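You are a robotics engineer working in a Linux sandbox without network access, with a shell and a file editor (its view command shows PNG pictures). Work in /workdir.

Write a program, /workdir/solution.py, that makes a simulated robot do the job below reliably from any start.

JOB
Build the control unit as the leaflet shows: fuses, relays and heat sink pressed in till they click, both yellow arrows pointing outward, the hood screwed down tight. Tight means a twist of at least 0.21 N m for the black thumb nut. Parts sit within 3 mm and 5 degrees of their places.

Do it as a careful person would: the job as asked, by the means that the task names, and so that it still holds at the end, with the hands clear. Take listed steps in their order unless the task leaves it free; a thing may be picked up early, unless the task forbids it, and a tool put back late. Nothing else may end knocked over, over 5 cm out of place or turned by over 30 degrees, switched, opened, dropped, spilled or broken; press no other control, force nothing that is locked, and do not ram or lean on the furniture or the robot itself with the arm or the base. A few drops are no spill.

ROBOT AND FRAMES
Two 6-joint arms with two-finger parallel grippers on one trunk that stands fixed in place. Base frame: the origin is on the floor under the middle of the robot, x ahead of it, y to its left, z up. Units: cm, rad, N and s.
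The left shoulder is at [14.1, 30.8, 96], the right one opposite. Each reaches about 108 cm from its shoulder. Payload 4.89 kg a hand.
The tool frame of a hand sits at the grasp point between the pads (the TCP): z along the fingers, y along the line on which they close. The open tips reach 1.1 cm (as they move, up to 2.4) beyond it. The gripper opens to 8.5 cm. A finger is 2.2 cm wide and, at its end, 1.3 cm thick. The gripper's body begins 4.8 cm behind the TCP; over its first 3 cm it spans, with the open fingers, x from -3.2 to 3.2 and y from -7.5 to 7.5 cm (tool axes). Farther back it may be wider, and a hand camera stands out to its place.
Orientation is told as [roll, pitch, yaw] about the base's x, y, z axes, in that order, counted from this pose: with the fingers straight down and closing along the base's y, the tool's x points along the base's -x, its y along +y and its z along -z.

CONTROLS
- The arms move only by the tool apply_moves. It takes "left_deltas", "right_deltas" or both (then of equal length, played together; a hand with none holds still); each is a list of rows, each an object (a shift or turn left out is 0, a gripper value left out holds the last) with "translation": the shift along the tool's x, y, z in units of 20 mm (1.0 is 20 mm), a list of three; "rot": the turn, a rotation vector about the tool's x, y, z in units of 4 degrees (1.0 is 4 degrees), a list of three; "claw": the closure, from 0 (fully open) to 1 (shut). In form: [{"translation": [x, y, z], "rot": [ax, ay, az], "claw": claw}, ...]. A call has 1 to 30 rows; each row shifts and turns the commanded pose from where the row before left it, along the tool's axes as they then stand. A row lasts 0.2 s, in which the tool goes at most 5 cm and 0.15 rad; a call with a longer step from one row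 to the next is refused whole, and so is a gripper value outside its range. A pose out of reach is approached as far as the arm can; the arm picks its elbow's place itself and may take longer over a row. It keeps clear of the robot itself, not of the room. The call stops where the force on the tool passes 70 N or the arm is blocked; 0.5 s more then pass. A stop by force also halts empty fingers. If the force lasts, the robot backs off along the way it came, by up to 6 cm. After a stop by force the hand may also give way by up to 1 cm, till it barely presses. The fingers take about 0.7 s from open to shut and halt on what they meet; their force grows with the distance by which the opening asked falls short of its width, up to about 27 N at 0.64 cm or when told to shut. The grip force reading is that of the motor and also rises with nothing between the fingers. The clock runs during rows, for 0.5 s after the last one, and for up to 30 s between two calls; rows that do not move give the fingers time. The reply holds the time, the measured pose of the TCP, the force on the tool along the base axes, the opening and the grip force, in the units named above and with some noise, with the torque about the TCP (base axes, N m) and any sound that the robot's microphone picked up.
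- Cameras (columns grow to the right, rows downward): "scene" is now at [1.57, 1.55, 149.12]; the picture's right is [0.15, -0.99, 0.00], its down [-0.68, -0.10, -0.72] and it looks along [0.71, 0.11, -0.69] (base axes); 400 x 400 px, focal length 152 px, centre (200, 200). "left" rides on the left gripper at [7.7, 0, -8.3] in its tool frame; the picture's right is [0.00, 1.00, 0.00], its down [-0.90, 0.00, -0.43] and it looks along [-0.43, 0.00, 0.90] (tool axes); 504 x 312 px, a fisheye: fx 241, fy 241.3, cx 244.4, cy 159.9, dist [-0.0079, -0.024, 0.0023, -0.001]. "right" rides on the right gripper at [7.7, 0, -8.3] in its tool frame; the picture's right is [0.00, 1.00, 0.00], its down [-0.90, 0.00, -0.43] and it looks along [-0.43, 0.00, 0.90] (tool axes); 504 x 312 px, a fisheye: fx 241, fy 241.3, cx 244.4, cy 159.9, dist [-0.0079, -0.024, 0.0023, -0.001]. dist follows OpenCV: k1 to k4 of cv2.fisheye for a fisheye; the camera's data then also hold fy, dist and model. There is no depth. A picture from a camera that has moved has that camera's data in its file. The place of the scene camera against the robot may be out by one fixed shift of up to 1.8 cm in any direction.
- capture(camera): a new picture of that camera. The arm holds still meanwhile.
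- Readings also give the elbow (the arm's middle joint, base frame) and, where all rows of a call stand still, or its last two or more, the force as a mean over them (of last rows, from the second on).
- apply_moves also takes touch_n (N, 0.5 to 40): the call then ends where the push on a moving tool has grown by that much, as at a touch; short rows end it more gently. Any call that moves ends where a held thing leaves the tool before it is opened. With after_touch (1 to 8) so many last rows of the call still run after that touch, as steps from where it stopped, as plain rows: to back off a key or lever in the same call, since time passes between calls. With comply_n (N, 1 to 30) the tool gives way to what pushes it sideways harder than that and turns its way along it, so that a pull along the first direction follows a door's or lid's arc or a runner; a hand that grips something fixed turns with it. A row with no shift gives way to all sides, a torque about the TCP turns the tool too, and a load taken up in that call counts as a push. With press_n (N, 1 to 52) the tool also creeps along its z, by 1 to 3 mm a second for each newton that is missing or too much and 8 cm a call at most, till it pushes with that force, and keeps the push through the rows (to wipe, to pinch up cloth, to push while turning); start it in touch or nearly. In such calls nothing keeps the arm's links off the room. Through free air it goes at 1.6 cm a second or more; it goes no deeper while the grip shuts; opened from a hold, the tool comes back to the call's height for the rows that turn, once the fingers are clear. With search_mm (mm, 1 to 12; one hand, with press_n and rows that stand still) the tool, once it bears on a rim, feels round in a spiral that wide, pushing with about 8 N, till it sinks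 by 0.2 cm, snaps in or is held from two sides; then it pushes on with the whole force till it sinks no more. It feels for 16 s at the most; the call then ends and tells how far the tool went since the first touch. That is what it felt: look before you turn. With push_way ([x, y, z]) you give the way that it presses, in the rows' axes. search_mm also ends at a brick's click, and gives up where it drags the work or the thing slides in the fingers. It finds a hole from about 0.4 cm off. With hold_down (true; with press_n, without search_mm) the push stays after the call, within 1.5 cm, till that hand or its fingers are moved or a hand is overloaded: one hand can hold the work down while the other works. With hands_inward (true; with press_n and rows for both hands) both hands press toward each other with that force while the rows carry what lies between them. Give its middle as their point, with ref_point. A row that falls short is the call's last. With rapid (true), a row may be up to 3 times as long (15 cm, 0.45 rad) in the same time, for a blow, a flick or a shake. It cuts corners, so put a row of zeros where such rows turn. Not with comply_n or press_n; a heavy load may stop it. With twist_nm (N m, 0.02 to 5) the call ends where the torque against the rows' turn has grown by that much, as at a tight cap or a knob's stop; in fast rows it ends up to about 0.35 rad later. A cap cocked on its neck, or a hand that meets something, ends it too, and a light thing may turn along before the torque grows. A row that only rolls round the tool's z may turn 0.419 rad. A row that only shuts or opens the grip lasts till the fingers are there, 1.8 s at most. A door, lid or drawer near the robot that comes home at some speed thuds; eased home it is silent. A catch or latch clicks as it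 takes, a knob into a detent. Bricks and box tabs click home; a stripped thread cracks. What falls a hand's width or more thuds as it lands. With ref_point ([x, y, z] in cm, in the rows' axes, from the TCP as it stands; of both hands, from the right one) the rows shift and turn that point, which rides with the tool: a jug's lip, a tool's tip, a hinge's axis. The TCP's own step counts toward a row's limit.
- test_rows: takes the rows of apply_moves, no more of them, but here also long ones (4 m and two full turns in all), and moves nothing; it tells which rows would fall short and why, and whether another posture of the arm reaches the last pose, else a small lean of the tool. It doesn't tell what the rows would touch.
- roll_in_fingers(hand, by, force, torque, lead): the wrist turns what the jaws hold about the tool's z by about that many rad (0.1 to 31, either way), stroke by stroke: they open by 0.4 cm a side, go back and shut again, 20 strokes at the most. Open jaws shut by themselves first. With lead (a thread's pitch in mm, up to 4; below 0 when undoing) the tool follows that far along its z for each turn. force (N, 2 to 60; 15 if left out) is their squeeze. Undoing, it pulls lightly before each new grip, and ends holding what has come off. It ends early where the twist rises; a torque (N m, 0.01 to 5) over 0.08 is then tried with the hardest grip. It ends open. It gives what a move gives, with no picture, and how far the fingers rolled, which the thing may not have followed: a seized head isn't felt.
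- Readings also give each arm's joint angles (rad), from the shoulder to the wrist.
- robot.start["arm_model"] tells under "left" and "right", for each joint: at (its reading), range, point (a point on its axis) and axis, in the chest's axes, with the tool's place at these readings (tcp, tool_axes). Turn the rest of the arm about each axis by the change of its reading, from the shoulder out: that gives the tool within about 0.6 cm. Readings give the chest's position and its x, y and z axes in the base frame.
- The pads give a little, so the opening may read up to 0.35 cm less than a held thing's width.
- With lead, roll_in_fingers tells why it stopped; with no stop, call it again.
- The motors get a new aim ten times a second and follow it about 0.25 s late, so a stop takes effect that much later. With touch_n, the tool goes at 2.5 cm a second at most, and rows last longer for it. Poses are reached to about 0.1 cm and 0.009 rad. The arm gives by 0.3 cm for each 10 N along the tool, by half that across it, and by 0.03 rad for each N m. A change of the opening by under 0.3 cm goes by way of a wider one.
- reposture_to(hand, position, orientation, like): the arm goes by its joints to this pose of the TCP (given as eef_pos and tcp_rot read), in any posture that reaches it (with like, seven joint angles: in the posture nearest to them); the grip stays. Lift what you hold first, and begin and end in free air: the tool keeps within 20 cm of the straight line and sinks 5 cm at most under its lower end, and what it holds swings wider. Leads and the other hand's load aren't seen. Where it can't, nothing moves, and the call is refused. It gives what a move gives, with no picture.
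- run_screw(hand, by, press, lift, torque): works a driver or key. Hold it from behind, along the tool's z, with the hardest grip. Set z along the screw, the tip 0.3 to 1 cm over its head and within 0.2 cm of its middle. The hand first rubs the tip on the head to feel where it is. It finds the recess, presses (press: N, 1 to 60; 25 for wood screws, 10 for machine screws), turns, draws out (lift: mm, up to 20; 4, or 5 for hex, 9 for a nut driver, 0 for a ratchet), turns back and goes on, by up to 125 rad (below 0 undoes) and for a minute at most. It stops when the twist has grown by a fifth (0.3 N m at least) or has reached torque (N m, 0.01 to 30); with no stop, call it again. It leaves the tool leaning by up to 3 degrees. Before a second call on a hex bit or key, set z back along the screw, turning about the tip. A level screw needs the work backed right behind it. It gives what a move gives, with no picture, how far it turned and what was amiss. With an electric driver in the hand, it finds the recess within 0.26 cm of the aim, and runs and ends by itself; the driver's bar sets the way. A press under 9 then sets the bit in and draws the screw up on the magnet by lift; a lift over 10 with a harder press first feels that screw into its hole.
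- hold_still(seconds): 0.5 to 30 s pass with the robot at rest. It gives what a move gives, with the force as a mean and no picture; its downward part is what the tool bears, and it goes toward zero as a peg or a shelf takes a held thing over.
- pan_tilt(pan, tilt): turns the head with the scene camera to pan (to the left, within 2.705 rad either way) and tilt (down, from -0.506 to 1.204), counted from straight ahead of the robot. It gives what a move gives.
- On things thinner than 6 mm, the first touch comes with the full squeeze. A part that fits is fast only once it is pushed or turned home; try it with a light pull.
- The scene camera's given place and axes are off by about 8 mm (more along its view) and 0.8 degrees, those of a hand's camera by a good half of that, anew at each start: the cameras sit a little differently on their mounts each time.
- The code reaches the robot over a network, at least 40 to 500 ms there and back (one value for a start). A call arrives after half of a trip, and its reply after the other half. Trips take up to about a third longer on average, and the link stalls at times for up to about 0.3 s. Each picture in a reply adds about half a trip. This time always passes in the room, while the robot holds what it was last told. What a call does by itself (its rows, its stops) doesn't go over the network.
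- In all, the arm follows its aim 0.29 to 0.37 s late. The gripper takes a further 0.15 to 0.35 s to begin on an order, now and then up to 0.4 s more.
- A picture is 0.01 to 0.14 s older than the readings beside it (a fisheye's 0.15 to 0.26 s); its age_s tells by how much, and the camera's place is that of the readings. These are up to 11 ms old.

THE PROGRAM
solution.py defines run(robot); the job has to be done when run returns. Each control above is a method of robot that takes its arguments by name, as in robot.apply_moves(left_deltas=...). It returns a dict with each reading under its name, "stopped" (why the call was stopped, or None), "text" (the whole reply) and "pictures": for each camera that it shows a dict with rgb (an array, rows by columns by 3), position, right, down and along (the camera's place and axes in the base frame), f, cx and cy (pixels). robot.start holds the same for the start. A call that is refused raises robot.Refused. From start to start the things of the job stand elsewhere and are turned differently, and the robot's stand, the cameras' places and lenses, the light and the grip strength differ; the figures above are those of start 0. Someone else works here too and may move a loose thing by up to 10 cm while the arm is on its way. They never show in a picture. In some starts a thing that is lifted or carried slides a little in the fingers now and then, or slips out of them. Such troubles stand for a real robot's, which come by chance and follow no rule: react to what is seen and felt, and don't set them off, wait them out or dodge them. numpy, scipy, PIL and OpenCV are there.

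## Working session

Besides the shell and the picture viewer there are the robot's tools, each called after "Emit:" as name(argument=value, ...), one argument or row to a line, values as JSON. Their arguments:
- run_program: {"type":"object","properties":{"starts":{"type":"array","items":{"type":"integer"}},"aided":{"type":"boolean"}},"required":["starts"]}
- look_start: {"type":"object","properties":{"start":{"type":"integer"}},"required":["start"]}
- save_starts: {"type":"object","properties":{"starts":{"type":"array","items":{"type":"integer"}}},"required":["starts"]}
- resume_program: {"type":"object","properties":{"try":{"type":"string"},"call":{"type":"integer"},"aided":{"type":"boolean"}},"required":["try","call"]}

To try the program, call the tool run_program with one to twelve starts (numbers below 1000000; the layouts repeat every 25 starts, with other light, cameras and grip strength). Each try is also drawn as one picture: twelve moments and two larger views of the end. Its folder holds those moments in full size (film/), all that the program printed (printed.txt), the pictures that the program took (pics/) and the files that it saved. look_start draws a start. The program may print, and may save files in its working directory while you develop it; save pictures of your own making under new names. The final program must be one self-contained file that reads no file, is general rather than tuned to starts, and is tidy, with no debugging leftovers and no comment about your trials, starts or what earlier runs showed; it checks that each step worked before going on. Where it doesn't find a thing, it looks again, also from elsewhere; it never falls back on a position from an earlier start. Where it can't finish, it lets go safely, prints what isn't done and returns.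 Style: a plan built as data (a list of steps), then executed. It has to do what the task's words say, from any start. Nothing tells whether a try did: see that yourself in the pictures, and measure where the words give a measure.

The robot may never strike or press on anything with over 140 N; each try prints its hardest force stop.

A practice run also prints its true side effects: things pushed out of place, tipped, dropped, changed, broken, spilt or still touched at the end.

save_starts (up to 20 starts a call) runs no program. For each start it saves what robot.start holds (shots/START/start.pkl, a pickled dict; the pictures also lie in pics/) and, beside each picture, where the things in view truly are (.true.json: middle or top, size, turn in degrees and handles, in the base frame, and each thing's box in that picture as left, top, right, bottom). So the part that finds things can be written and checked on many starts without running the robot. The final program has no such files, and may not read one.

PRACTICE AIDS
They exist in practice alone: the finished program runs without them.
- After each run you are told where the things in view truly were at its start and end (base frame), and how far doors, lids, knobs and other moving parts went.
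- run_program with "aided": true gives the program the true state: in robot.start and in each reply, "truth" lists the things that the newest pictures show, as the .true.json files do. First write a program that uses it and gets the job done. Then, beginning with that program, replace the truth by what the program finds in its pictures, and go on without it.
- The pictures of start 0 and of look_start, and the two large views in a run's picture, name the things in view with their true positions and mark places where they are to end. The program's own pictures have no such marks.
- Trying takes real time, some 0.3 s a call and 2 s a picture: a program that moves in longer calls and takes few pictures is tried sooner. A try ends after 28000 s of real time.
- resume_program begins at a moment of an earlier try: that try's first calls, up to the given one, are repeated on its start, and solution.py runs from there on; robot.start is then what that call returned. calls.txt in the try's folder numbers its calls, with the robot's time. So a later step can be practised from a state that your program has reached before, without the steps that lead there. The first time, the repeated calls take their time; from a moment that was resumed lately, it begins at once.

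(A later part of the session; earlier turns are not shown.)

```bash
cd /workdir && cat src/g_builder.py
```

```text
# ---------------------------------------------------------------- the plan

# A kind of part, the thing that takes it, its pose there, and how it is made fast.
Step = collections.namedtuple("Step", "kind host seat finish")

PLAN = [
    *[Step("spacer", "chassis", flat(*place, PLATE_TOP), "set") for place in STUDS],
    Step("board", "chassis", flat(0, 0, PLATE_TOP + SPACER_HEIGHT), "set"),
    *[Step("fuse", "board", flat(*place, 1.11), "click") for place in FUSE_CLIPS],
    Step("sink", "board", flat(*SINK_SOCKET, BOARD_TOP), "click"),
    *[Step("relay", "board", flat(*place, BOARD_TOP), "click") for place in RELAY_SOCKETS],
    Step("inlet", "chassis", flat(*INLET_POCKET, PLATE_TOP), "set"),
    Step("fan", "chassis", flat(*FAN_POCKET, PLATE_TOP, np.pi), "set"),
    Step("hood", "chassis", flat(0, 0, PLATE_TOP), "set"),
    *[Step("nut", "chassis", flat(*place, PLATE_TOP + HOOD_TOP), "screw") for place in PILLARS],
]

# Where the fingertips go in the part's frame, its widths along y and x (None: not to be gripped so),
# and how far above its seat it is clear of what guides it in.
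Handling = collections.namedtuple("Handling", "tips widths entry")

HANDLING = {
    "spacer": Handling((0, 0, 0.35), (1.18, None), 2.17),
    "board": Handling((-0.6, 0, 1.1), (2.8, None), 0.97),
    "fuse": Handling((0, 0, -0.35), (1.0, None), 0.6),
    "sink": Handling((0, 0, 1.15), (2.2, 3.0), 0.46),
    "relay": Handling((0, 0, 1.35), (2.1, 2.8), 0.57),
    "inlet": Handling((0, 0, 1.5), (5.0, 2.0), 0.93),
    "fan": Handling((0, 0, 3.2), (5.0, 1.5), 1.09),
    "hood": Handling((0, 0, 7.5), (1.14, None), 1.65),
    "nut": Handling((0, 0, 0.8), (2.76, None), 1.41),
}

# The tool's pose in the part's frame, the width between the pads, and how far the fingers lean along the pads.
Grasp = collections.namedtuple("Grasp", "tool width lean")

LEANS = (0, 0.2, -0.2, 0.35, -0.35, 0.5, -0.5, 0.65, -0.65, 0.78, -0.78)
HIGH = 112.0        # the TCP's height for moves before the bench is known
MARGIN = 1.5        # kept from all things while travelling


def raised(T, height):
    return frame((0, 0, height)) @ T


def lean_of(T):
    return np.arccos(np.clip(-T[2, 2], -1, 1))


def headroom(thing):
    """How far the hand must rise from its grasp for the fingertips to pass over the thing."""
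    return thing.shape.extent[2] - HANDLING[thing.kind].tips[2] + 0.8


def symmetries(kind):
    return np.arange(0, 2 * np.pi - 0.01, PERIOD.get(kind, 2 * np.pi) or np.pi / 12)


def drawback(grasp):
    return 3 * lean_of(grasp.tool) - abs(grasp.lean) + 0.1 * grasp.width


@functools.lru_cache(None)
def grasps(kind):
    """The ways to grip a part, the plainest first. Round bars may also be gripped from the side."""
    tips, widths, _ = HANDLING[kind]
    turns = symmetries(kind) if PERIOD.get(kind) == 0 else (0, np.pi)
    rolls = {"fuse": (0, 0.2, -0.2), "hood": (0, 0.2, -0.2, 0.4, -0.4, 0.6, -0.6)}.get(kind, (0,))
    bar = frame((0, 0, HANDLE_HEIGHT if kind == "hood" else 0))
    found = []
    for yaw, width in zip((0, np.pi / 2), widths):
        for angle, roll, lean in itertools.product(turns if width else (), rolls, LEANS):
            corner = np.copysign(1.1, lean)           # the pad's lowest corner stays at the height of the tips
            tool = (bar @ nudge((0, 0, 0, roll, 0, 0)) @ inv(bar) @ frame(tips, hand_axes(yaw + angle))
                    @ nudge((corner - 1.3 * lean, 0, 0, 0, -lean, 0)) @ frame((-corner, 0, -fingertip(width))))
            found.append(Grasp(tool, width, lean))
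    return sorted(found, key=drawback)


class Builder:
    """Carries out the steps of the plan."""

    def __init__(self, robot):
        self.robot = robot
        self.arms = [Arm(robot, side) for side in ("left", "right")]
        self.scene = self.fitter = self.busy = None

    # ------------------------------------------------------------ getting about

    def gap(self, arm, T):
        balls = arm.balls(T, arm.opening, arm.load, arm.hold)
        return min(self.scene.clearance(balls), (balls[:, 2] - balls[:, 3]).min() - self.scene.level)

    def passable(self, arm, start, goal, margin):
        return all(arm.spare_reach(T) > 0.1 and self.gap(arm, T) > margin for T in arm.between(start, goal, 1.5, 0.15)[::-1])

    def route(self, arm, goal):
        """The lowest clear way to goal, or None."""
        start = arm.pose
        tight = [min(MARGIN, self.gap(arm, T)) - 0.15 for T in (start, goal)]
        if self.passable(arm, start, goal, MARGIN):
            return [goal]
        for pull in (0, 8, 18, 30):
            for height in max(start[2, 3], goal[2, 3]) + np.array([0, 1.5, 3, 5, 8, 11, 15, 20, 26]):
                up, over = (arm.drawn_in(raised(T, height - T[2, 3])) for T in (start, goal))
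                way = [up] + [arm.drawn_in(T, pull) for T in (up, over) if pull] + [over, goal]
                margins = [tight[0]] + [min(*tight) if pull and i != 1 else MARGIN for i in range(len(way) - 2)] + [tight[1]]
                if all(self.passable(arm, *leg) for leg in zip([start] + way, way, margins)):
                    return way
        return None

    def travel(self, arm, goal):
        if self.busy not in (None, arm):
            self.park(self.busy)
        self.busy = arm
        way = self.route(arm, goal)
        if way is None:
            raise Trouble("no clear way for the %s hand" % arm.side)
        self.expect_free(arm.move(*way, step=3.0, rest=3))

    @staticmethod
    def expect_free(stop):
        if stop:
            raise Trouble(stop)

    def park(self, arm):
        side = np.sign(arm.shoulder[1])
        self.busy = arm
        self.travel(arm, frame((42, 36 * side, 108), hand_axes(0)))
        self.busy = None

    def viewpoint(self, arm, target, distance, yaw, lean=(0, 0)):
        """The tool pose whose camera looks at target from this far."""
        camera = frame(rotation=hand_axes(yaw, lean)) @ CAMERA_MOUNT
        return frame(target - camera[:3, 2] * distance - camera[:3, 3], hand_axes(yaw, lean))

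    def usable(self, arm, T):
        return arm.spare_reach(T) > 0.7 and self.gap(arm, T) > MARGIN + 0.3

    # ------------------------------------------------------------ finding things

    def face_bench(self):
        picture, (pan, tilt) = self.robot.start["pictures"]["scene"], self.robot.start["head pan, tilt"]
        for swing in (0.4, -0.4, 0.9, -0.9, None):
            bench = find_bench(picture)
            if bench is not None:
                return Scene(*bench)
            if swing is not None:
                self.robot.pan_tilt(pan=pan + swing, tilt=tilt)
                picture = self.robot.capture(camera="scene")["pictures"]["scene"]
        raise Trouble("the bench is not in sight")

    def overview(self, stations, height, inward, swing=0.0):
        """Pictures from above at these places along the bench."""
        scene, views = self.scene, []
        for along in stations:
            place = put(scene.bench, (along, inward - scene.size[1] / 2, height - scene.level))
            T = frame(place, hand_axes(heading(scene.bench) + np.pi / 2 + swing))
            arm = min(self.arms, key=lambda arm: arm.stretch(T) - 8 * (arm is self.busy))
            if self.usable(arm, arm.drawn_in(T)):
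                self.travel(arm, arm.drawn_in(T))
                views.append(arm.look())
        return views

    def survey(self):
        self.scene = self.face_bench()
        for arm in self.arms:
            self.expect_free(arm.move(raised(arm.pose, HIGH - arm.pose[2, 3]), rest=0))
        self.park(self.arms[1])
        tag("survey")  #D
        views = self.overview((-36, -12, 12, 36), HIGH, 15)
        self.scene.measure_bench(views)
        self.scene.find_leaflet(views)
        self.scene.notice(views)
        audit(self, "survey")  #D
        chassis = self.find("chassis")[0]
        self.scene.wall = chassis.pose @ flat(0, 52, 0)
        self.fitter = min(self.arms, key=lambda arm: arm.stretch(frame(chassis.place, DOWN)))
        self.calibrate(self.fitter)
        chassis.fitted = True

    def find(self, kind):
        """The loose things of this kind; where none is known, the bench is searched again."""
        for height, inward, swing in ((100, 22, 0.0), (98, 10, 0.5), (98, 28, -0.5), (HIGH, 22, 0.0)):
            if self.scene.loose(kind):
                break
            tag("search")  #D
            for along in (-42, -21, 0, 21, 42):
                self.scene.notice(self.overview([along], height, inward, swing))
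            audit(self, "search")  #D
        if not self.scene.loose(kind):
            raise Trouble("no %s is in sight" % kind)
        return self.scene.loose(kind)

    def calibrate(self, arm):
        """Finds how the camera sits on its mount, from pictures of the chassis taken all round it."""
        scene, chassis, views = self.scene, self.scene.all("chassis")[0], []
        tag("calibrate")  #D
        outward = arm.posture(frame(chassis.place, DOWN))[0]
        for swing, lean, distance in ((0, (0, 0), 42), (0, (0.1, 0.5), 25), (0, (0.1, -0.5), 25), (-1.5, (0, 0), 25),
                                      (0, (0.4, 0), 28), (1.5, (0, 0), 25), (2.6, (0, 0), 25)):
            options = [arm.drawn_in(self.viewpoint(arm, chassis.place, distance + more, outward + swing, turn((0, 0, outward))[:2, :2] @ lean))
                       for more in (0, 4, 8)]
            for T in [T for T in options if self.usable(arm, T)][:1]:
                self.travel(arm, T)
                views.append(arm.look())
        others = scene.near(chassis, 30) + [chassis][:0]
        start, lens = chassis.pose, arm.lens

        def model(x, view):
            return start @ flat(*x[6:]), view.given @ lens @ nudge(x[:6])

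        known = any(other.calibrated for other in self.arms)
        spread = [0.6] * 3 + [0.01] * 3 + ([0.3, 0.3, 0, 0.01] if known else [1.5, 1.5, 0.5, 0.05])
        x = solve(chassis.shape, views, model, spread, others, (12, 10, 8, 6, 4, 3, 2, 1.5))
        arm.lens, chassis.pose = lens @ nudge(x[:6]), model(x, views[0])[0]
        quality = match(chassis.shape, chassis.pose, views, others)
        log("calibration", arm.side, x, quality, len(views))  #D
        if quality < 0.3:
            arm.lens, chassis.pose = lens, start
            raise Trouble("the pictures of the chassis do not agree")
        arm.calibrated = True
        for thing in scene.things:
            if thing is not chassis:
                thing.pose = raised(thing.pose, chassis.place[2] - scene.level)
        scene.level = chassis.place[2]

    # ------------------------------------------------------------ picking up

    def comfort(self, arm, thing, pose, grasp, slack):
        """How well the hand fits round the thing at this pose; below zero where it does not."""
        T = pose @ grasp.tool
        if min(arm.spare_reach(T), arm.spare_reach(raised(T, 4))) < 0.5:
            return -10
        balls = arm.balls(T, grasp.width + slack)
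        own = (thing.shape.distance(put(inv(pose), balls[:, :3])) - balls[:, 3]).min()
        large = balls[balls[:, 3] > 1]
        gap = min(self.scene.clearance(balls, [thing]), (large[:, 2] - large[:, 3]).min() - self.scene.level - 1, 10 * own + 0.5)
        return gap + 0.1 if gap < -0.1 else min(gap + 0.1, 0.9) + 0.03 * (np.pi - abs(arm.roll(T)))

    def seat_of(self, step):
        return self.scene.all(step.host)[0].pose @ step.seat

    def best_turn(self, arm, thing, step, grasp):
        """Of the turns in which the thing fits its seat, the best for the hand: (comfort, turn)."""
        seat = self.seat_of(step)
        return max((self.comfort(arm, thing, seat @ flat(0, 0, 0, angle), grasp, 0.4), angle) for angle in symmetries(thing.kind))

    def best_grasp(self, arm, thing, step=None, pose=None, slack=1.2):
        """The arm's best grasp of the thing, or None. Given a step, it must also serve to fit the thing."""
        best, placing = (-np.inf, None), None
        for grasp in grasps(thing.kind):
            if 2 - drawback(grasp) < best[0] or (step and grasp.lean and thing.kind != "hood"):
                continue
            picking = self.comfort(arm, thing, thing.pose if pose is None else pose, grasp, slack)
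            if picking > 0:
                if placing is None or thing.period:
                    placing = self.best_turn(arm, thing, step, grasp)[0] if step else 1
                if placing > 0 and picking + placing - drawback(grasp) > best[0]:
                    best = picking + placing - drawback(grasp), grasp
        return best[1]

    def free_spot(self, arm, step):
        """The nearest pose on the mat where arm can leave its load for the fitting hand."""
        thing, scene, grasp = arm.load, self.scene, Grasp(inv(arm.hold), arm.width, 0)
        x, y, _ = (arm.pose @ arm.hold)[:3, 3]
        yaw = heading(arm.pose @ arm.hold)
        shifts = [(0, 0)] + [reach * unit(angle) for reach in range(2, 50, 2) for angle in np.linspace(0, 2 * np.pi, 6 + 2 * reach)[1:]]
        spots = [(np.hypot(*shift) + 8 * abs(swing), *shift, swing) for shift in shifts for swing in (0, 0.5, -0.5, 1.1, -1.1)]
        for _, dx, dy, swing in sorted(spots):
            pose = flat(x + dx, y + dy, scene.level + (0.5 if thing.kind == "fuse" else 0), yaw + swing)
            balls = np.c_[put(pose, thing.shape.balls[:, :3]), thing.shape.balls[:, 3]]
            if (self.fitter.stretch(frame(pose[:3, 3] + (0, 0, HANDLING[thing.kind].tips[2] + 10), DOWN)) < self.fitter.span - 1.5
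                    and scene.inside_bench(balls[:, :3]).min() > 4 and scene.clearance(balls) > 2.5
                    and self.comfort(arm, thing, pose, grasp, 2) > 0.6 and self.best_grasp(self.fitter, thing, step, pose, 3)):
                return pose
        raise Trouble("there is no room to put the %s down" % thing.kind)

    def release(self, arm, pose, slack):
        thing = arm.load
        arm.grip(arm.width + slack)
        thing.pose, arm.load = pose, None
        self.scene.things.append(thing)
        self.expect_free(arm.move(raised(arm.pose, headroom(thing) + 0.7), step=1.0, rest=0))

    def put_down(self, arm, step):
        spot = self.free_spot(arm, step)
        log("spot", spot[:3, 3], heading(spot))  #D
        self.travel(arm, raised(spot, MARGIN + 0.3) @ inv(arm.hold))
        arm.move(raised(spot, -1.0) @ inv(arm.hold), step=0.3, touch_n=4)
        log("down", pose_error(arm.pose @ arm.hold, spot))  #D
        self.release(arm, spot, 1.6)

    def pick(self, arm, thing, step=None):
        """Takes the thing, looking at it twice on the way."""
        scene = self.scene
        if not arm.calibrated:
            self.calibrate(arm)
        tag("hover " + thing.kind)  #D
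        hover = thing.pose @ self.best_grasp(arm, thing, step).tool
        for lift in range(9, 30, 3):
            if self.usable(arm, arm.drawn_in(raised(hover, lift))):
                break
        self.travel(arm, arm.drawn_in(raised(hover, lift)))
        scene.notice([arm.look()])
        audit(self, "hover")  #D
        choice = thing in scene.things and self.best_grasp(arm, thing, step)
        if not choice:
            raise Trouble("the %s is not where it was" % thing.kind)
        grasp, width, _ = choice
        arm.grip(width + 1.6)
        clear = headroom(thing)
        log('grasp', arm.side, width, lean_of(grasp), arm.roll(thing.pose @ grasp))  #D
        self.travel(arm, raised(thing.pose @ grasp, clear))
        tag("close " + thing.kind)  #D
        pose, quality = scene.track(thing, [arm.look()], 0.4, 0.05)
        log("close look", quality, pose_error(thing.pose, pose), versus(thing.kind, pose))  #D
        if quality < 0.2:
            raise Trouble("the %s is not where it was" % thing.kind)
        thing.pose = pose
        arm.move(raised(pose @ grasp, clear), rest=0)
        self.expect_free(arm.move(pose @ grasp, step=0.5, touch_n=6))
        arm.grip(0)
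        log("gripped", arm.opening, arm.force, pose_error(arm.pose, pose @ grasp))  #D
        if abs(arm.opening + 0.15 - width) > 0.35:
            raise Trouble("the fingers did not close on the %s" % thing.kind)
        slide = put(inv(pose @ grasp), arm.pose[:3, 3]) * (1, 0, 1)
        arm.load, arm.hold, arm.width = thing, inv(grasp @ frame(slide)), width
        scene.things.remove(thing)
        self.expect_free(arm.move(raised(arm.pose, 2.0), step=1.0))
        tag("held " + thing.kind)  #D
        self.check_hold(arm, arm.look())

    def check_hold(self, arm, view):
        """Measures how the load sits in the fingers."""
        thing = arm.load
        if arm.opening < arm.width - 0.5:
            raise Trouble("the %s has slipped out" % thing.kind)
        pose = view.tool @ arm.hold
        before = match(thing.shape, pose, [view])
        pose = refine(thing.shape, pose, [view], (0.1, 0.02, 0.03, 0, 0.003, 0.002), about=view.tool)
        log("hold", arm.opening, before, match(thing.shape, pose, [view]), pose_error(arm.hold, inv(view.tool) @ pose), versus(thing.kind, pose))  #D
        arm.hold = inv(view.tool) @ pose
        thing.pose = pose

    # ------------------------------------------------------------ fitting

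    def align(self, arm, step, angle, height):
        """Brings the load to this height over its seat, by pictures that show both."""
        host = self.scene.all(step.host)[0]
        for _ in range(3):
            view = arm.look()
            self.check_hold(arm, view)
            others = [thing for thing in self.scene.near(host) if thing.fitted] + [arm.load]
            pose = refine(host.shape, host.pose, [view], (0.1, 0.1, 0, 0, 0, 0.01), others)
            log("host", match(host.shape, pose, [view], others), pose_error(host.pose, pose))  #D
            host.pose = pose
            goal = raised(self.seat_of(step), height) @ flat(0, 0, 0, angle) @ inv(arm.hold)
            error = pose_error(arm.pose @ arm.hold, goal @ arm.hold)
            log("align", error)  #D
            if np.abs(error[:2]).max() < 0.05 and np.abs(error[3:]).max() < 0.008:
                break
            self.expect_free(arm.move(goal, step=0.5, rest=3))

    def insert(self, arm, step):
        thing, width, entry = arm.load, arm.width, HANDLING[step.kind].entry
        comfort, angle = self.best_turn(arm, thing, step, Grasp(inv(arm.hold), width, 0))
        log("comfort", comfort, width)  #D

        def above_seat():
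            return (arm.pose @ arm.hold)[2, 3] - self.seat_of(step)[2, 3]

        tag("seat " + thing.kind)  #D
        goal = self.seat_of(step) @ flat(0, 0, 0, angle) @ inv(arm.hold)
        for lift in entry + 0.5 + np.arange(12):
            if self.gap(arm, raised(goal, lift)) > 0.2:
                break
        self.travel(arm, raised(goal, lift))
        if lift > entry + 1:
            self.align(arm, step, angle, lift)
            self.expect_free(arm.move(raised(arm.pose, entry + 0.5 - above_seat()), step=0.5, touch_n=6, rest=3))
        self.align(arm, step, angle, entry + 0.5)
        stop = arm.move(raised(arm.pose, -above_seat() - 0.3), step=0.2, touch_n=4)
        log("lowered", stop, above_seat(), arm.force, brief(arm.reply))  #D
        tag("lowered " + thing.kind); arm.look()  #D
        if step.finish == "screw":
            for _ in range(4):
                arm.note(self.robot.roll_in_fingers(hand=arm.side, by=31, force=15, torque=0.3, lead=1.0))
                arm.aim = arm.pose
                log("rolled", above_seat(), arm.force, brief(arm.reply))  #D
                tag("rolled " + thing.kind); arm.look()  #D
                if above_seat() < 0.05 and _ > 1:
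                    break
        else:
            if above_seat() > 0.15 and step.finish == "set":
                stop = arm.press(8, 8)
                log("pushed", stop, above_seat(), arm.force, brief(arm.reply))  #D
            if above_seat() > 0.25 and step.finish == "set":
                stop = arm.press(10, search_mm=3)
                log("searched", stop, above_seat(), arm.force, brief(arm.reply))  #D
                tag("searched " + thing.kind); arm.look()  #D
            if step.finish == "click":
                for force in (8, 12, 16, 20, 26, 36):
                    stop = arm.press(force, 10)
                    log("pressed", force, stop, above_seat(), arm.force, brief(arm.reply))  #D
                    tag("pressed " + thing.kind); arm.look()  #D
                    if "heard" in arm.reply:
                        break
            arm.press(1)
            log("eased", above_seat(), arm.force)  #D
        thing.fitted = True
        self.release(arm, self.seat_of(step), 0.4)
        self.travel(arm, arm.drawn_in(raised(arm.pose, 5)))
        arm.grip(FULL_OPENING)
        tag("done " + thing.kind)  #D
        view = arm.look()
        pose = refine(thing.shape, thing.pose, [view], (0.1, 0.1, 0.3, 0.05, 0.05, 0.02), self.scene.near(thing))
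        log("done", match(thing.shape, pose, [view], self.scene.near(thing)), pose_error(thing.pose, pose), versus(thing.kind, thing.pose))  #D

    def take(self, step):
        """Picks up a part for this step; one that cannot go straight to its seat is first put within easy reach."""
        things = sorted(self.find(step.kind), key=lambda thing: np.linalg.norm(thing.place - self.seat_of(step)[:3, 3]))
        arms = sorted(self.arms, key=lambda arm: arm is not self.fitter)
        for arm, thing in itertools.product(arms if step.kind == "hood" else arms[:1], things):
            if self.best_grasp(arm, thing, step):
                self.pick(arm, thing, step)
                return arm
        for arm, thing in itertools.product(arms, things):
            if self.best_grasp(arm, thing):
                self.pick(arm, thing)
                self.put_down(arm, step)
                self.pick(self.fitter, thing, step)
                return self.fitter
        raise Trouble("the %s is out of reach" % step.kind)

    def carry_out(self, step):
        self.insert(self.take(step), step)


def run(robot):
    builder = Builder(robot)
    first = restore(builder)  #D
    if first is None: builder.survey()  #D
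    for number, step in enumerate(PLAN):
        if number < (first or 0): continue  #D
        checkpoint(builder, number)  #D
        for attempt in range(3):
            try:
                builder.carry_out(step)
                break
            except Trouble as trouble:
                log("TROUBLE", trouble)  #D
                if attempt == 2 or any(arm.load for arm in builder.arms):
                    tag("trouble")  #D
                    for _ in range(2):
                        builder.busy.look()
                        builder.busy.grip(FULL_OPENING)
                    raise
                builder.busy.grip(builder.busy.opening + 1)
                builder.busy.move(raised(builder.busy.pose, 3))
                builder.busy.grip(FULL_OPENING)
    builder.park(builder.fitter)
```

```bash
cd /workdir && cat dev.py build.py show.py dl.py tl.py
```

```text
# ================= development logging (not part of the final program)
import pickle as _pk, time as _time, traceback as _tb, base64 as _b64, zlib as _zl
np.set_printoptions(precision=3, suppress=True, linewidth=220)
LOG = []; SEEN = {}; STATES = {}
RESUME = None
FILL = False
STOP_AT = 99
NAMES = {'board':'control board','spacer':'white spacer','fan':'cooling fan','inlet':'mains inlet','hood':'clear hood','fuse':'cartridge fuse','relay':'plug-in relay','sink':'heat sink','nut':'black thumb nut','rest':'fuse rest','chassis':'steel chassis','leaflet':'leaflet'}
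KIND = {v: k for k, v in NAMES.items()}
def truthing(t):
    k = KIND.get(t['name'])
    if not k: return None
    T = flat(*t['centre'][:2], t['centre'][2] if k == 'fuse' else t['foot_top_z'][0], np.radians(t['yaw']) + (np.pi if k == 'fan' else 0))
    if k == 'leaflet': T = T @ flat(0, -9.65, 0)
    u = Thing(k, T); u.tilt = t.get('tilt', 0); return u
def _fmt(a):
    if isinstance(a, (float, np.floating)): return '%.3f' % a
    return str(a)
def log(*a):
    t = ' '.join(map(_fmt, a)).replace("the force on the tool changed by as much as was asked; the commanded pose now lies on the row's line, as far along as the tool got", 'TOUCH')
    for side in ('left', 'right'): t = t.replace(side + '_wrist_torque', 'tq').replace(side + '_gripper_width', 'w').replace(side + '_finger_force', 'ff').replace(side + '_mean force', 'mf').replace(' (%s hand)' % side, '')
    print('[%d %.0fs %s]' % (SPY.n, SPY.last.get('clock', 0), SPY.tag), t, flush=True)
def tag(t): SPY.tag = t
def brief(reply):
    plain = ('clock', 'eef_pos', 'tcp_rot', 'wrist_force', 'joint', 'elbow', 'chest', 'head pan', 'truth')
    other = 'right_' if SPY.side == 'left' else 'left_'
    return ' | '.join(l for l in reply['text'].split('\n') if not any(p in l.split(':')[0] for p in plain) and not l.startswith(other) and not l.startswith('stopped in row'))
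def versus(kind, pose):
    c = [u for u in map(truthing, SPY.truth or []) if u and u.kind == kind]
    if not c: return ''
    u = min(c, key=lambda u: np.linalg.norm(u.place - pose[:3, 3]))
    return 'truth-est %s yaw %.1f tilt %s' % ((u.place - pose[:3, 3]).round(2), np.degrees(wrap(heading(u.pose) - heading(pose), u.period or 1e-9)), u.tilt)
def audit(builder, what):
    scene = builder.scene
    T = [u for u in map(truthing, SEEN.values()) if u]; SEEN.clear()
    out = []; used = set()
    for u in T:
        c = [t for t in scene.things if t.kind == u.kind and np.linalg.norm(t.place[:2] - u.place[:2]) < 2.5]
        if c:
            t = min(c, key=lambda t: np.linalg.norm(t.place - u.place)); used.add(t); d = np.linalg.norm(t.place[:2] - u.place[:2]); a = np.degrees(wrap(heading(u.pose) - heading(t.pose), u.period or 1e-9))
            if what == 'survey' or d > 0.6 or abs(a) > 6: out.append('%s %.1f/%.0f' % (u.kind, d, a))
        else:
            out.append('**MISSED %s %s' % (u.kind, u.place.round(1)))
            if FILL and what == 'survey': scene.things.append(u)
    if T and what == 'survey': out += ['**EXTRA %s %s' % (t.kind, t.place.round(1)) for t in scene.things if t not in used and t not in T]
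    counts = collections.Counter(t.kind for t in scene.things)
    if out or not T: log(what, '; '.join(out), dict(counts) if what != 'hover' or not T else '')
def _state(builder):
    sc = builder.scene
    return dict(scene={k: v for k, v in vars(sc).items() if k != 'things'}, things=[{k: v for k, v in vars(t).items() if k != 'shape'} for t in sc.things],
                arms=[dict(lens=a.lens, calibrated=a.calibrated, bias=a.bias) for a in builder.arms], fitter=builder.arms.index(builder.fitter),
                busy=builder.arms.index(builder.busy) if builder.busy else None)
class Done(BaseException): pass
def checkpoint(builder, number):
    STATES[number] = dict(_state(builder), number=number, call=SPY.n)
    print('======== step', number, PLAN[number].kind, 'call', SPY.n, 'clock', SPY.last.get('clock'), 'cpu %.0f' % _time.process_time(), flush=True)
    SEEN.clear()
    if number >= STOP_AT: raise Done()
def restore(builder):
    if RESUME is None: return None
    s = _pk.loads(_zl.decompress(_b64.b64decode(RESUME)))
    sc = builder.scene = Scene(s['scene']['bench'], s['scene']['size']); vars(sc).update(s['scene'])
    for d in s['things']:
        t = Thing(d['kind'], d['pose']); vars(t).update(d); sc.things.append(t)
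    for a, d in zip(builder.arms, s['arms']):
        vars(a).update(d); a.note(a.reply)
    builder.fitter = builder.arms[s['fitter']]; builder.busy = None if s['busy'] is None else builder.arms[s['busy']]
    SPY.n = s['call']
    return s['number']
class Spy:
    def __init__(s, robot):
        s._r = robot; s.start = robot.start; s.Refused = robot.Refused; s.last = robot.start; s.n = 0; s.pics = 0; s.tag = ''; s.calls = []; s.truth = None; s.side = 'left'
        if RESUME is not None:
            s.start = dict(robot.start); s.extra = _pk.loads(_zl.decompress(_b64.b64decode(RESUME)))['start']
            for k, v in s.extra.items():
                if k not in s.start: s.start[k] = v
    def __getattr__(s, name):
        f = getattr(s._r, name)
        def call(**kw):
            r = f(**kw); s.n += 1
            if name == 'capture':
                s.pics += 1
                p = r['pictures'][kw['camera']]
                LOG.append(dict(n=s.n, tag=s.tag, hand=kw['camera'], pic={k: v for k, v in p.items() if k != 'rgb'}, truth=r.get('truth'),
                                last={k: v for k, v in s.last.items() if k not in ('pictures', 'arm_model', 'truth')}))
                s.truth = r.get('truth')
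                for t in s.truth or []: SEEN[(t['name'], round(t['centre'][0]), round(t['centre'][1]))] = t
            else:
                s.last = r; s.side = kw.get('hand') or ('left' if 'left_deltas' in kw else 'right')
                s.calls.append(dict(n=s.n, tag=s.tag, name=name, kw={k: (len(v) if 'deltas' in k else v) for k, v in kw.items()}, r={k: v for k, v in r.items() if k not in ('pictures', 'truth')}))
                extra = [k for k in r if 'sound' in k or 'heard' in k]
                if extra: log('SOUND', {k: r[k] for k in extra})
            return r
        return call
_run = run
def run(robot):
    global SPY
    SPY = Spy(robot); t0 = _time.time(); c0 = _time.process_time()
    try:
        _run(SPY)
    except Done:
        pass
    except Exception:
        print(_tb.format_exc())
    finally:
        _pk.dump(dict(log=LOG, calls=SPY.calls, states=STATES, start={k: v for k, v in SPY.start.items() if k not in ('pictures', 'truth')}), open('log.pkl', 'wb'))
        print('real %.0f s, cpu %.0f s, calls %d, pictures %d, clock %s' % (_time.time() - t0, _time.process_time() - c0, SPY.n, SPY.pics, SPY.last.get('clock')))
"""python build.py [final] [fill] [stop=N] [resume=RUN:STEP] [extra=file]"""
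import sys,glob,pickle,zlib,base64,re
o=dict((a.split('=')+[True])[:2] for a in sys.argv[1:])
s=''.join(open(f).read() for f in sorted(glob.glob('/workdir/src/*.py')))
if o.get('final'):
    s=''.join(l for l in s.splitlines(True) if not l.rstrip().endswith('#D'))
else:
    s=''.join(l for l in s.splitlines(True) if not l.rstrip().endswith('#F'))
    if o.get('extra'): s+='\n'+open(o['extra']).read()
    d=open('/workdir/dev.py').read()
    if o.get('fill'): d=d.replace('FILL = False','FILL = True')
    if o.get('stop'): d=d.replace('STOP_AT = 99','STOP_AT = '+o['stop'])
    if o.get('resume'):
        run,step=o['resume'].split(':'); run=glob.glob('/workdir/runs/'+run+'*')[0]
        L=pickle.load(open(run+'/log.pkl','rb')); st=dict(L['states'][int(step)])
        last=[c for c in L['calls'] if c['n']<=st['call']]
        st['start']=dict(L['start'],**(last[-1]['r'] if last else {}))
        d=d.replace('RESUME = None','RESUME = %r'%base64.b64encode(zlib.compress(pickle.dumps(st))).decode())
        print('resume',run.split('/')[-1],'call',st['call'])
    s+=d
s=s.replace('  #F\n','\n')
compile(s,'solution.py','exec')
open('/workdir/solution.py','w').write(s); print(len(s.splitlines()),'lines')
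"""python show.py RUN n1 n2 ... : zoomed pictures by call number"""
import sys
from dl import *
d=load(sys.argv[1]); o=dict(a.split('=') for a in sys.argv[2:] if '=' in a); ns=[int(a) for a in sys.argv[2:] if '=' not in a]
h=int(o.get('h',110)); S=int(o.get('s',480)); cy=int(o.get('cy',175)); cx=int(o.get('cx',246))
ims=[]
for n in ns:
    l=min(d['log'],key=lambda l:abs(l['n']-n)); f=S/(2*h)
    im=cv2.warpAffine(l['pic']['rgb'],np.array([[f,0,S/2-f*cx],[0,f,S/2-f*cy]]),(S,S),flags=cv2.INTER_CUBIC)
    cv2.putText(im,'%d %s'%(l['n'],l['tag']),(4,16),0,0.55,(255,0,0),2); ims.append(im)
m(ims,o.get('out','/tmp/a.png'),int(o.get('cols',4)))
import pickle,glob,cv2,numpy as np,os
def load(run):
    if not os.path.isdir(run): run=glob.glob('/workdir/runs/'+run+'*')[0]
    d=pickle.load(open(run+'/log.pkl','rb'))
    fs=[f for f in sorted(glob.glob(run+'/pics/*.png'),key=lambda f:int(os.path.basename(f).split('_')[0])) if not os.path.basename(f).startswith('000')]
    for l,f in zip(d['log'],fs):
        assert l['hand'] in os.path.basename(f),(f,l['hand'])
        l['pic']['rgb']=np.ascontiguousarray(cv2.imread(f)[...,::-1]); l['file']=f
    return d
def m(ims,out,cols=3):
    ims=list(ims)
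    while len(ims)%cols: ims.append(ims[0]*0)
    cv2.imwrite(out,np.vstack([np.hstack(ims[i:i+cols]) for i in range(0,len(ims),cols)])[...,::-1])
import glob,pickle,json,sys,time
for f in sorted(glob.glob('/workdir/src/*.py')): exec(compile(open(f).read(),f,'exec'))
from dl import load,m
np.set_printoptions(precision=3,suppress=True,linewidth=200)
class FakeArm:
    def __init__(s,lens=None): s.lens=np.eye(4) if lens is None else nudge(np.array(lens)); s.opening=8.5; s.calibrated=lens is not None
def mkview(l,arms):
    a=arms[l['hand']]; a.opening=l['last'][l['hand']+'_gripper_width']; v=View(a,l['pic']); v.log=l; return v
NAMES={'board':'control board','spacer':'white spacer','fan':'cooling fan','inlet':'mains inlet','hood':'clear hood','fuse':'cartridge fuse','relay':'plug-in relay','sink':'heat sink','nut':'black thumb nut','rest':'fuse rest','chassis':'steel chassis','leaflet':'leaflet'}
KIND={v:k for k,v in NAMES.items()}
def truthing(t):
    k=KIND.get(t['name'])
    if not k: return None
    T=flat(*t['centre'][:2],t['centre'][2] if k=='fuse' else t['foot_top_z'][0],np.radians(t['yaw']))
    if k=='leaflet': T=T@flat(0,-9.65,0)
    return Thing(k,T)
def draw(view,things,size=None,S=500,others=(),at=None):
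    uvs=[visible_edges(t.shape,t.pose,view,[o for o in others if o is not t])[1] for t in things]; uv=np.vstack(uvs+[np.zeros((0,2))])
    if at is not None: c=np.array(at); h=size
    elif len(uv): c=(uv.min(0)+uv.max(0))/2; h=size or (np.ptp(uv,axis=0).max()/2+8)
    else: c=view.centre; h=160
    f=S/(2*h); M=np.array([[f,0,S/2-f*c[0]],[0,f,S/2-f*c[1]]])
    im=cv2.warpAffine(view.data['rgb'],M,(S,S),flags=cv2.INTER_CUBIC)
    for k,uv in enumerate(uvs):
        for a in uv@M[:,:2].T+M[:,2]: cv2.circle(im,tuple(map(int,np.round(a))),1,[(255,0,0),(0,255,255),(255,0,255)][k%3],-1)
    return im

def report(scene,truth):
    T=[t for t in map(truthing,truth) if t]; used=set(); out=[]
    for t in scene.things:
        c=[(np.linalg.norm(t.place[:2]-u.place[:2]),i) for i,u in enumerate(T) if u.kind==t.kind]
        d,i=min(c) if c else (99,0)
        if d<2.5:
            used.add(i); out.append('%s %.1f/%.0f e%.1f'%(t.kind,d,np.degrees(wrap(heading(t.pose)-heading(T[i].pose)+(np.pi if t.kind=='fan' else 0),t.period or 1e-9)),t.evidence))
        else: out.append('**FALSE %s %s e%.2f'%(t.kind,t.place.round(1),t.evidence))
    out+=['**MISSED %s %s'%(u.kind,u.place.round(1)) for i,u in enumerate(T) if i not in used]
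    return '; '.join(out)
def alltruth(L):
    seen={}
    for l in L:
        for t in l['truth'] or []: seen[(t['name'],round(t['centre'][0]),round(t['centre'][1]))]=t
    return list(seen.values())
def log(*a): pass
def tag(*a): pass
class FakeRobot:
    def __init__(s,n): s.start=pickle.load(open(f'/workdir/shots/{n}/start.pkl','rb'))
def layout(n):
    seen={}
    for f in glob.glob(f'/workdir/shots/{n}/**/*.true.json',recursive=True):
        d=json.load(open(f)); d=d if isinstance(d,list) else d.get('things',d.get('truth'))
        for t in d: seen[(t['name'],tuple(t['centre']))]=t
    out=[u for u in map(truthing,seen.values()) if u]
    for u in out:
        if u.kind=='fan': u.pose=u.pose@flat(0,0,0,np.pi)
    return out
def fake_builder(n):
    b=Builder(FakeRobot(n)); b.scene=sc=Scene(*find_bench(b.robot.start['pictures']['scene']))
    sc.things=layout(n)
    if not sc.all('chassis'): sc.things.append(Thing('chassis',flat(74.7,26,74,-np.pi/2) if n not in (14,21) else flat(73.3,-38.4,74,-np.pi/4)))
    ch=sc.all('chassis')[0]; ch.fitted=True
    if not sc.all('leaflet'): sc.things.append(Thing('leaflet',ch.pose@flat(8,31.5,0)))
    sc.wall=ch.pose@flat(0,52,0)
    b.fitter=min(b.arms,key=lambda a:a.stretch(frame(ch.place,DOWN)))
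    return b
```

```bash
cd /workdir && ls runs && ls runs/012_start17 && cut -c1-330 runs/012_start17/printed.txt | tail -150
```

```text
002_start1
004_start1
005_start1
006_start6
007_start1
008_start6
009_start2
009_start7
010_start17
011_start17
012_start17
012_start2
012_start30
012_start5
calls.txt
film
film.png
log.pkl
pics
printed.txt
solution.py
[12 28s survey] survey board 0.3/-0; spacer 0.4/0; spacer 0.5/-0; spacer 0.5/-0; fan 0.4/-1; inlet 0.4/0; hood 0.2/-0; fuse 0.5/5; fuse 0.5/-1; relay 0.5/1; relay 0.5/-0; sink 0.8/14; nut 0.5/-0; nut 0.3/-0; rest 0.5/-0; chassis 0.3/1; leaflet 0.4/0; **EXTRA spacer [92.3 22.9 74. ] {'leaflet': 1, 'chassis': 1, 'hood': 1, 'board'
[27 74s calibrate] calibration left [-0.414  0.304 -0.342 -0.003  0.005 -0.003  0.256  0.184  0.047  0.01 ] 0.623 7
======== step 0 spacer call 27 clock 73.9 cpu 18
[29 82s hover spacer] hover sink 0.8/14 
[30 87s hover spacer] grasp left 1.180 0.000 0.019
[32 89s close spacer] close look 0.553 [ 0.021 -0.032  0.     0.     0.     0.   ] truth-est [ 0.1   0.06 -0.05] yaw -0.0 tilt 0
[35 95s close spacer] gripped 1.160 [ 0.1 -1.4 -0.2] [ 0.026  0.018  0.017 -0.004  0.001 -0.005]
[37 96s held spacer] hold 1.160 0.265 0.258 [ 0.008 -0.001  0.003  0.     0.     0.   ] truth-est [ 0.07 -0.04 -0.01] yaw -0.0 tilt 0
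[37 96s held spacer] comfort 0.504 1.180
[39 102s seat spacer] hold 1.160 0.193 0.328 [-0.06   0.014 -0.002 -0.     0.    -0.   ] truth-est [ 0.03  0.02 -0.03] yaw -0.0 tilt 0
[39 102s seat spacer] host 0.557 [-0.025 -0.009  0.     0.     0.    -0.001]
[39 102s seat spacer] align [-0.127  0.015  0.014 -0.002  0.    -0.001]
[41 104s seat spacer] hold 1.160 0.315 0.335 [-0.023  0.008 -0.005  0.     0.001 -0.   ] truth-est [-0.02  0.05 -0.06] yaw 0.0 tilt 0
[41 104s seat spacer] host 0.548 [ 0.021 -0.014  0.     0.     0.    -0.001]
[41 104s seat spacer] align [-0.047  0.04  -0.01  -0.003  0.    -0.002]
[42 108s seat spacer] lowered stopped in row 15: TOUCH 0.062 [ 0.2  0.  -0.2] tq: [-0.02, -0.01, -0.01] | w: 1.16 | ff: 40.7
[44 111s lowered spacer] eased 0.062 [-0.4 -1.2 -0.2]
[49 119s done spacer] done 0.214 [-0.007 -0.008 -0.107  0.022 -0.015  0.   ] truth-est [0.03 0.01 0.02] yaw -0.0 tilt 0
======== step 1 spacer call 49 clock 119.2 cpu 22
[51 124s hover spacer] hover sink 0.7/8 
[52 129s hover spacer] grasp left 1.180 0.000 -0.957
[54 132s close spacer] close look 0.503 [ 0.019 -0.035  0.     0.     0.     0.   ] truth-est [ 0.11  0.11 -0.05] yaw -0.0 tilt 0
[57 137s close spacer] gripped 1.120 [-0.6  0.1  1.2] [-0.043 -0.008 -0.104 -0.001  0.004 -0.001]
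[59 139s held spacer] hold 1.120 0.296 0.300 [-0.032 -0.004  0.003  0.    -0.    -0.   ] truth-est [ 0.08 -0.02  0.01] yaw -0.0 tilt 1
[59 139s held spacer] comfort 0.646 1.180
[60 144s seat spacer] TROUBLE stopped in row 16: the held thing left the tool; the commanded pose is now the measured one
Traceback (most recent call last):
  File "solution.py", line 1453, in run
    _run(SPY)
    ~~~~^^^^^
  File "solution.py", line 1338, in run
    builder.carry_out(step)
    ~~~~~~~~~~~~~~~~~^^^^^^
  File "solution.py", line 1326, in carry_out
    self.insert(self.take(step), step)
    ~~~~~~~~~~~^^^^^^^^^^^^^^^^^^^^^^^
  File "solution.py", line 1267, in insert
    self.travel(arm, raised(goal, lift))
    ~~~~~~~~~~~^^^^^^^^^^^^^^^^^^^^^^^^^
  File "solution.py", line 1008, in travel
    self.expect_free(arm.move(*way, step=3.0, rest=3))
    ~~~~~~~~~~~~~~~~^^^^^^^^^^^^^^^^^^^^^^^^^^^^^^^^^^
  File "solution.py", line 1013, in expect_free
    raise Trouble(stop)
<run_path>.Trouble: stopped in row 16 (left hand): the held thing left the tool; the commanded pose is now the measured one

real 131 s, cpu 23 s, calls 64, pictures 23, clock 148.0
```

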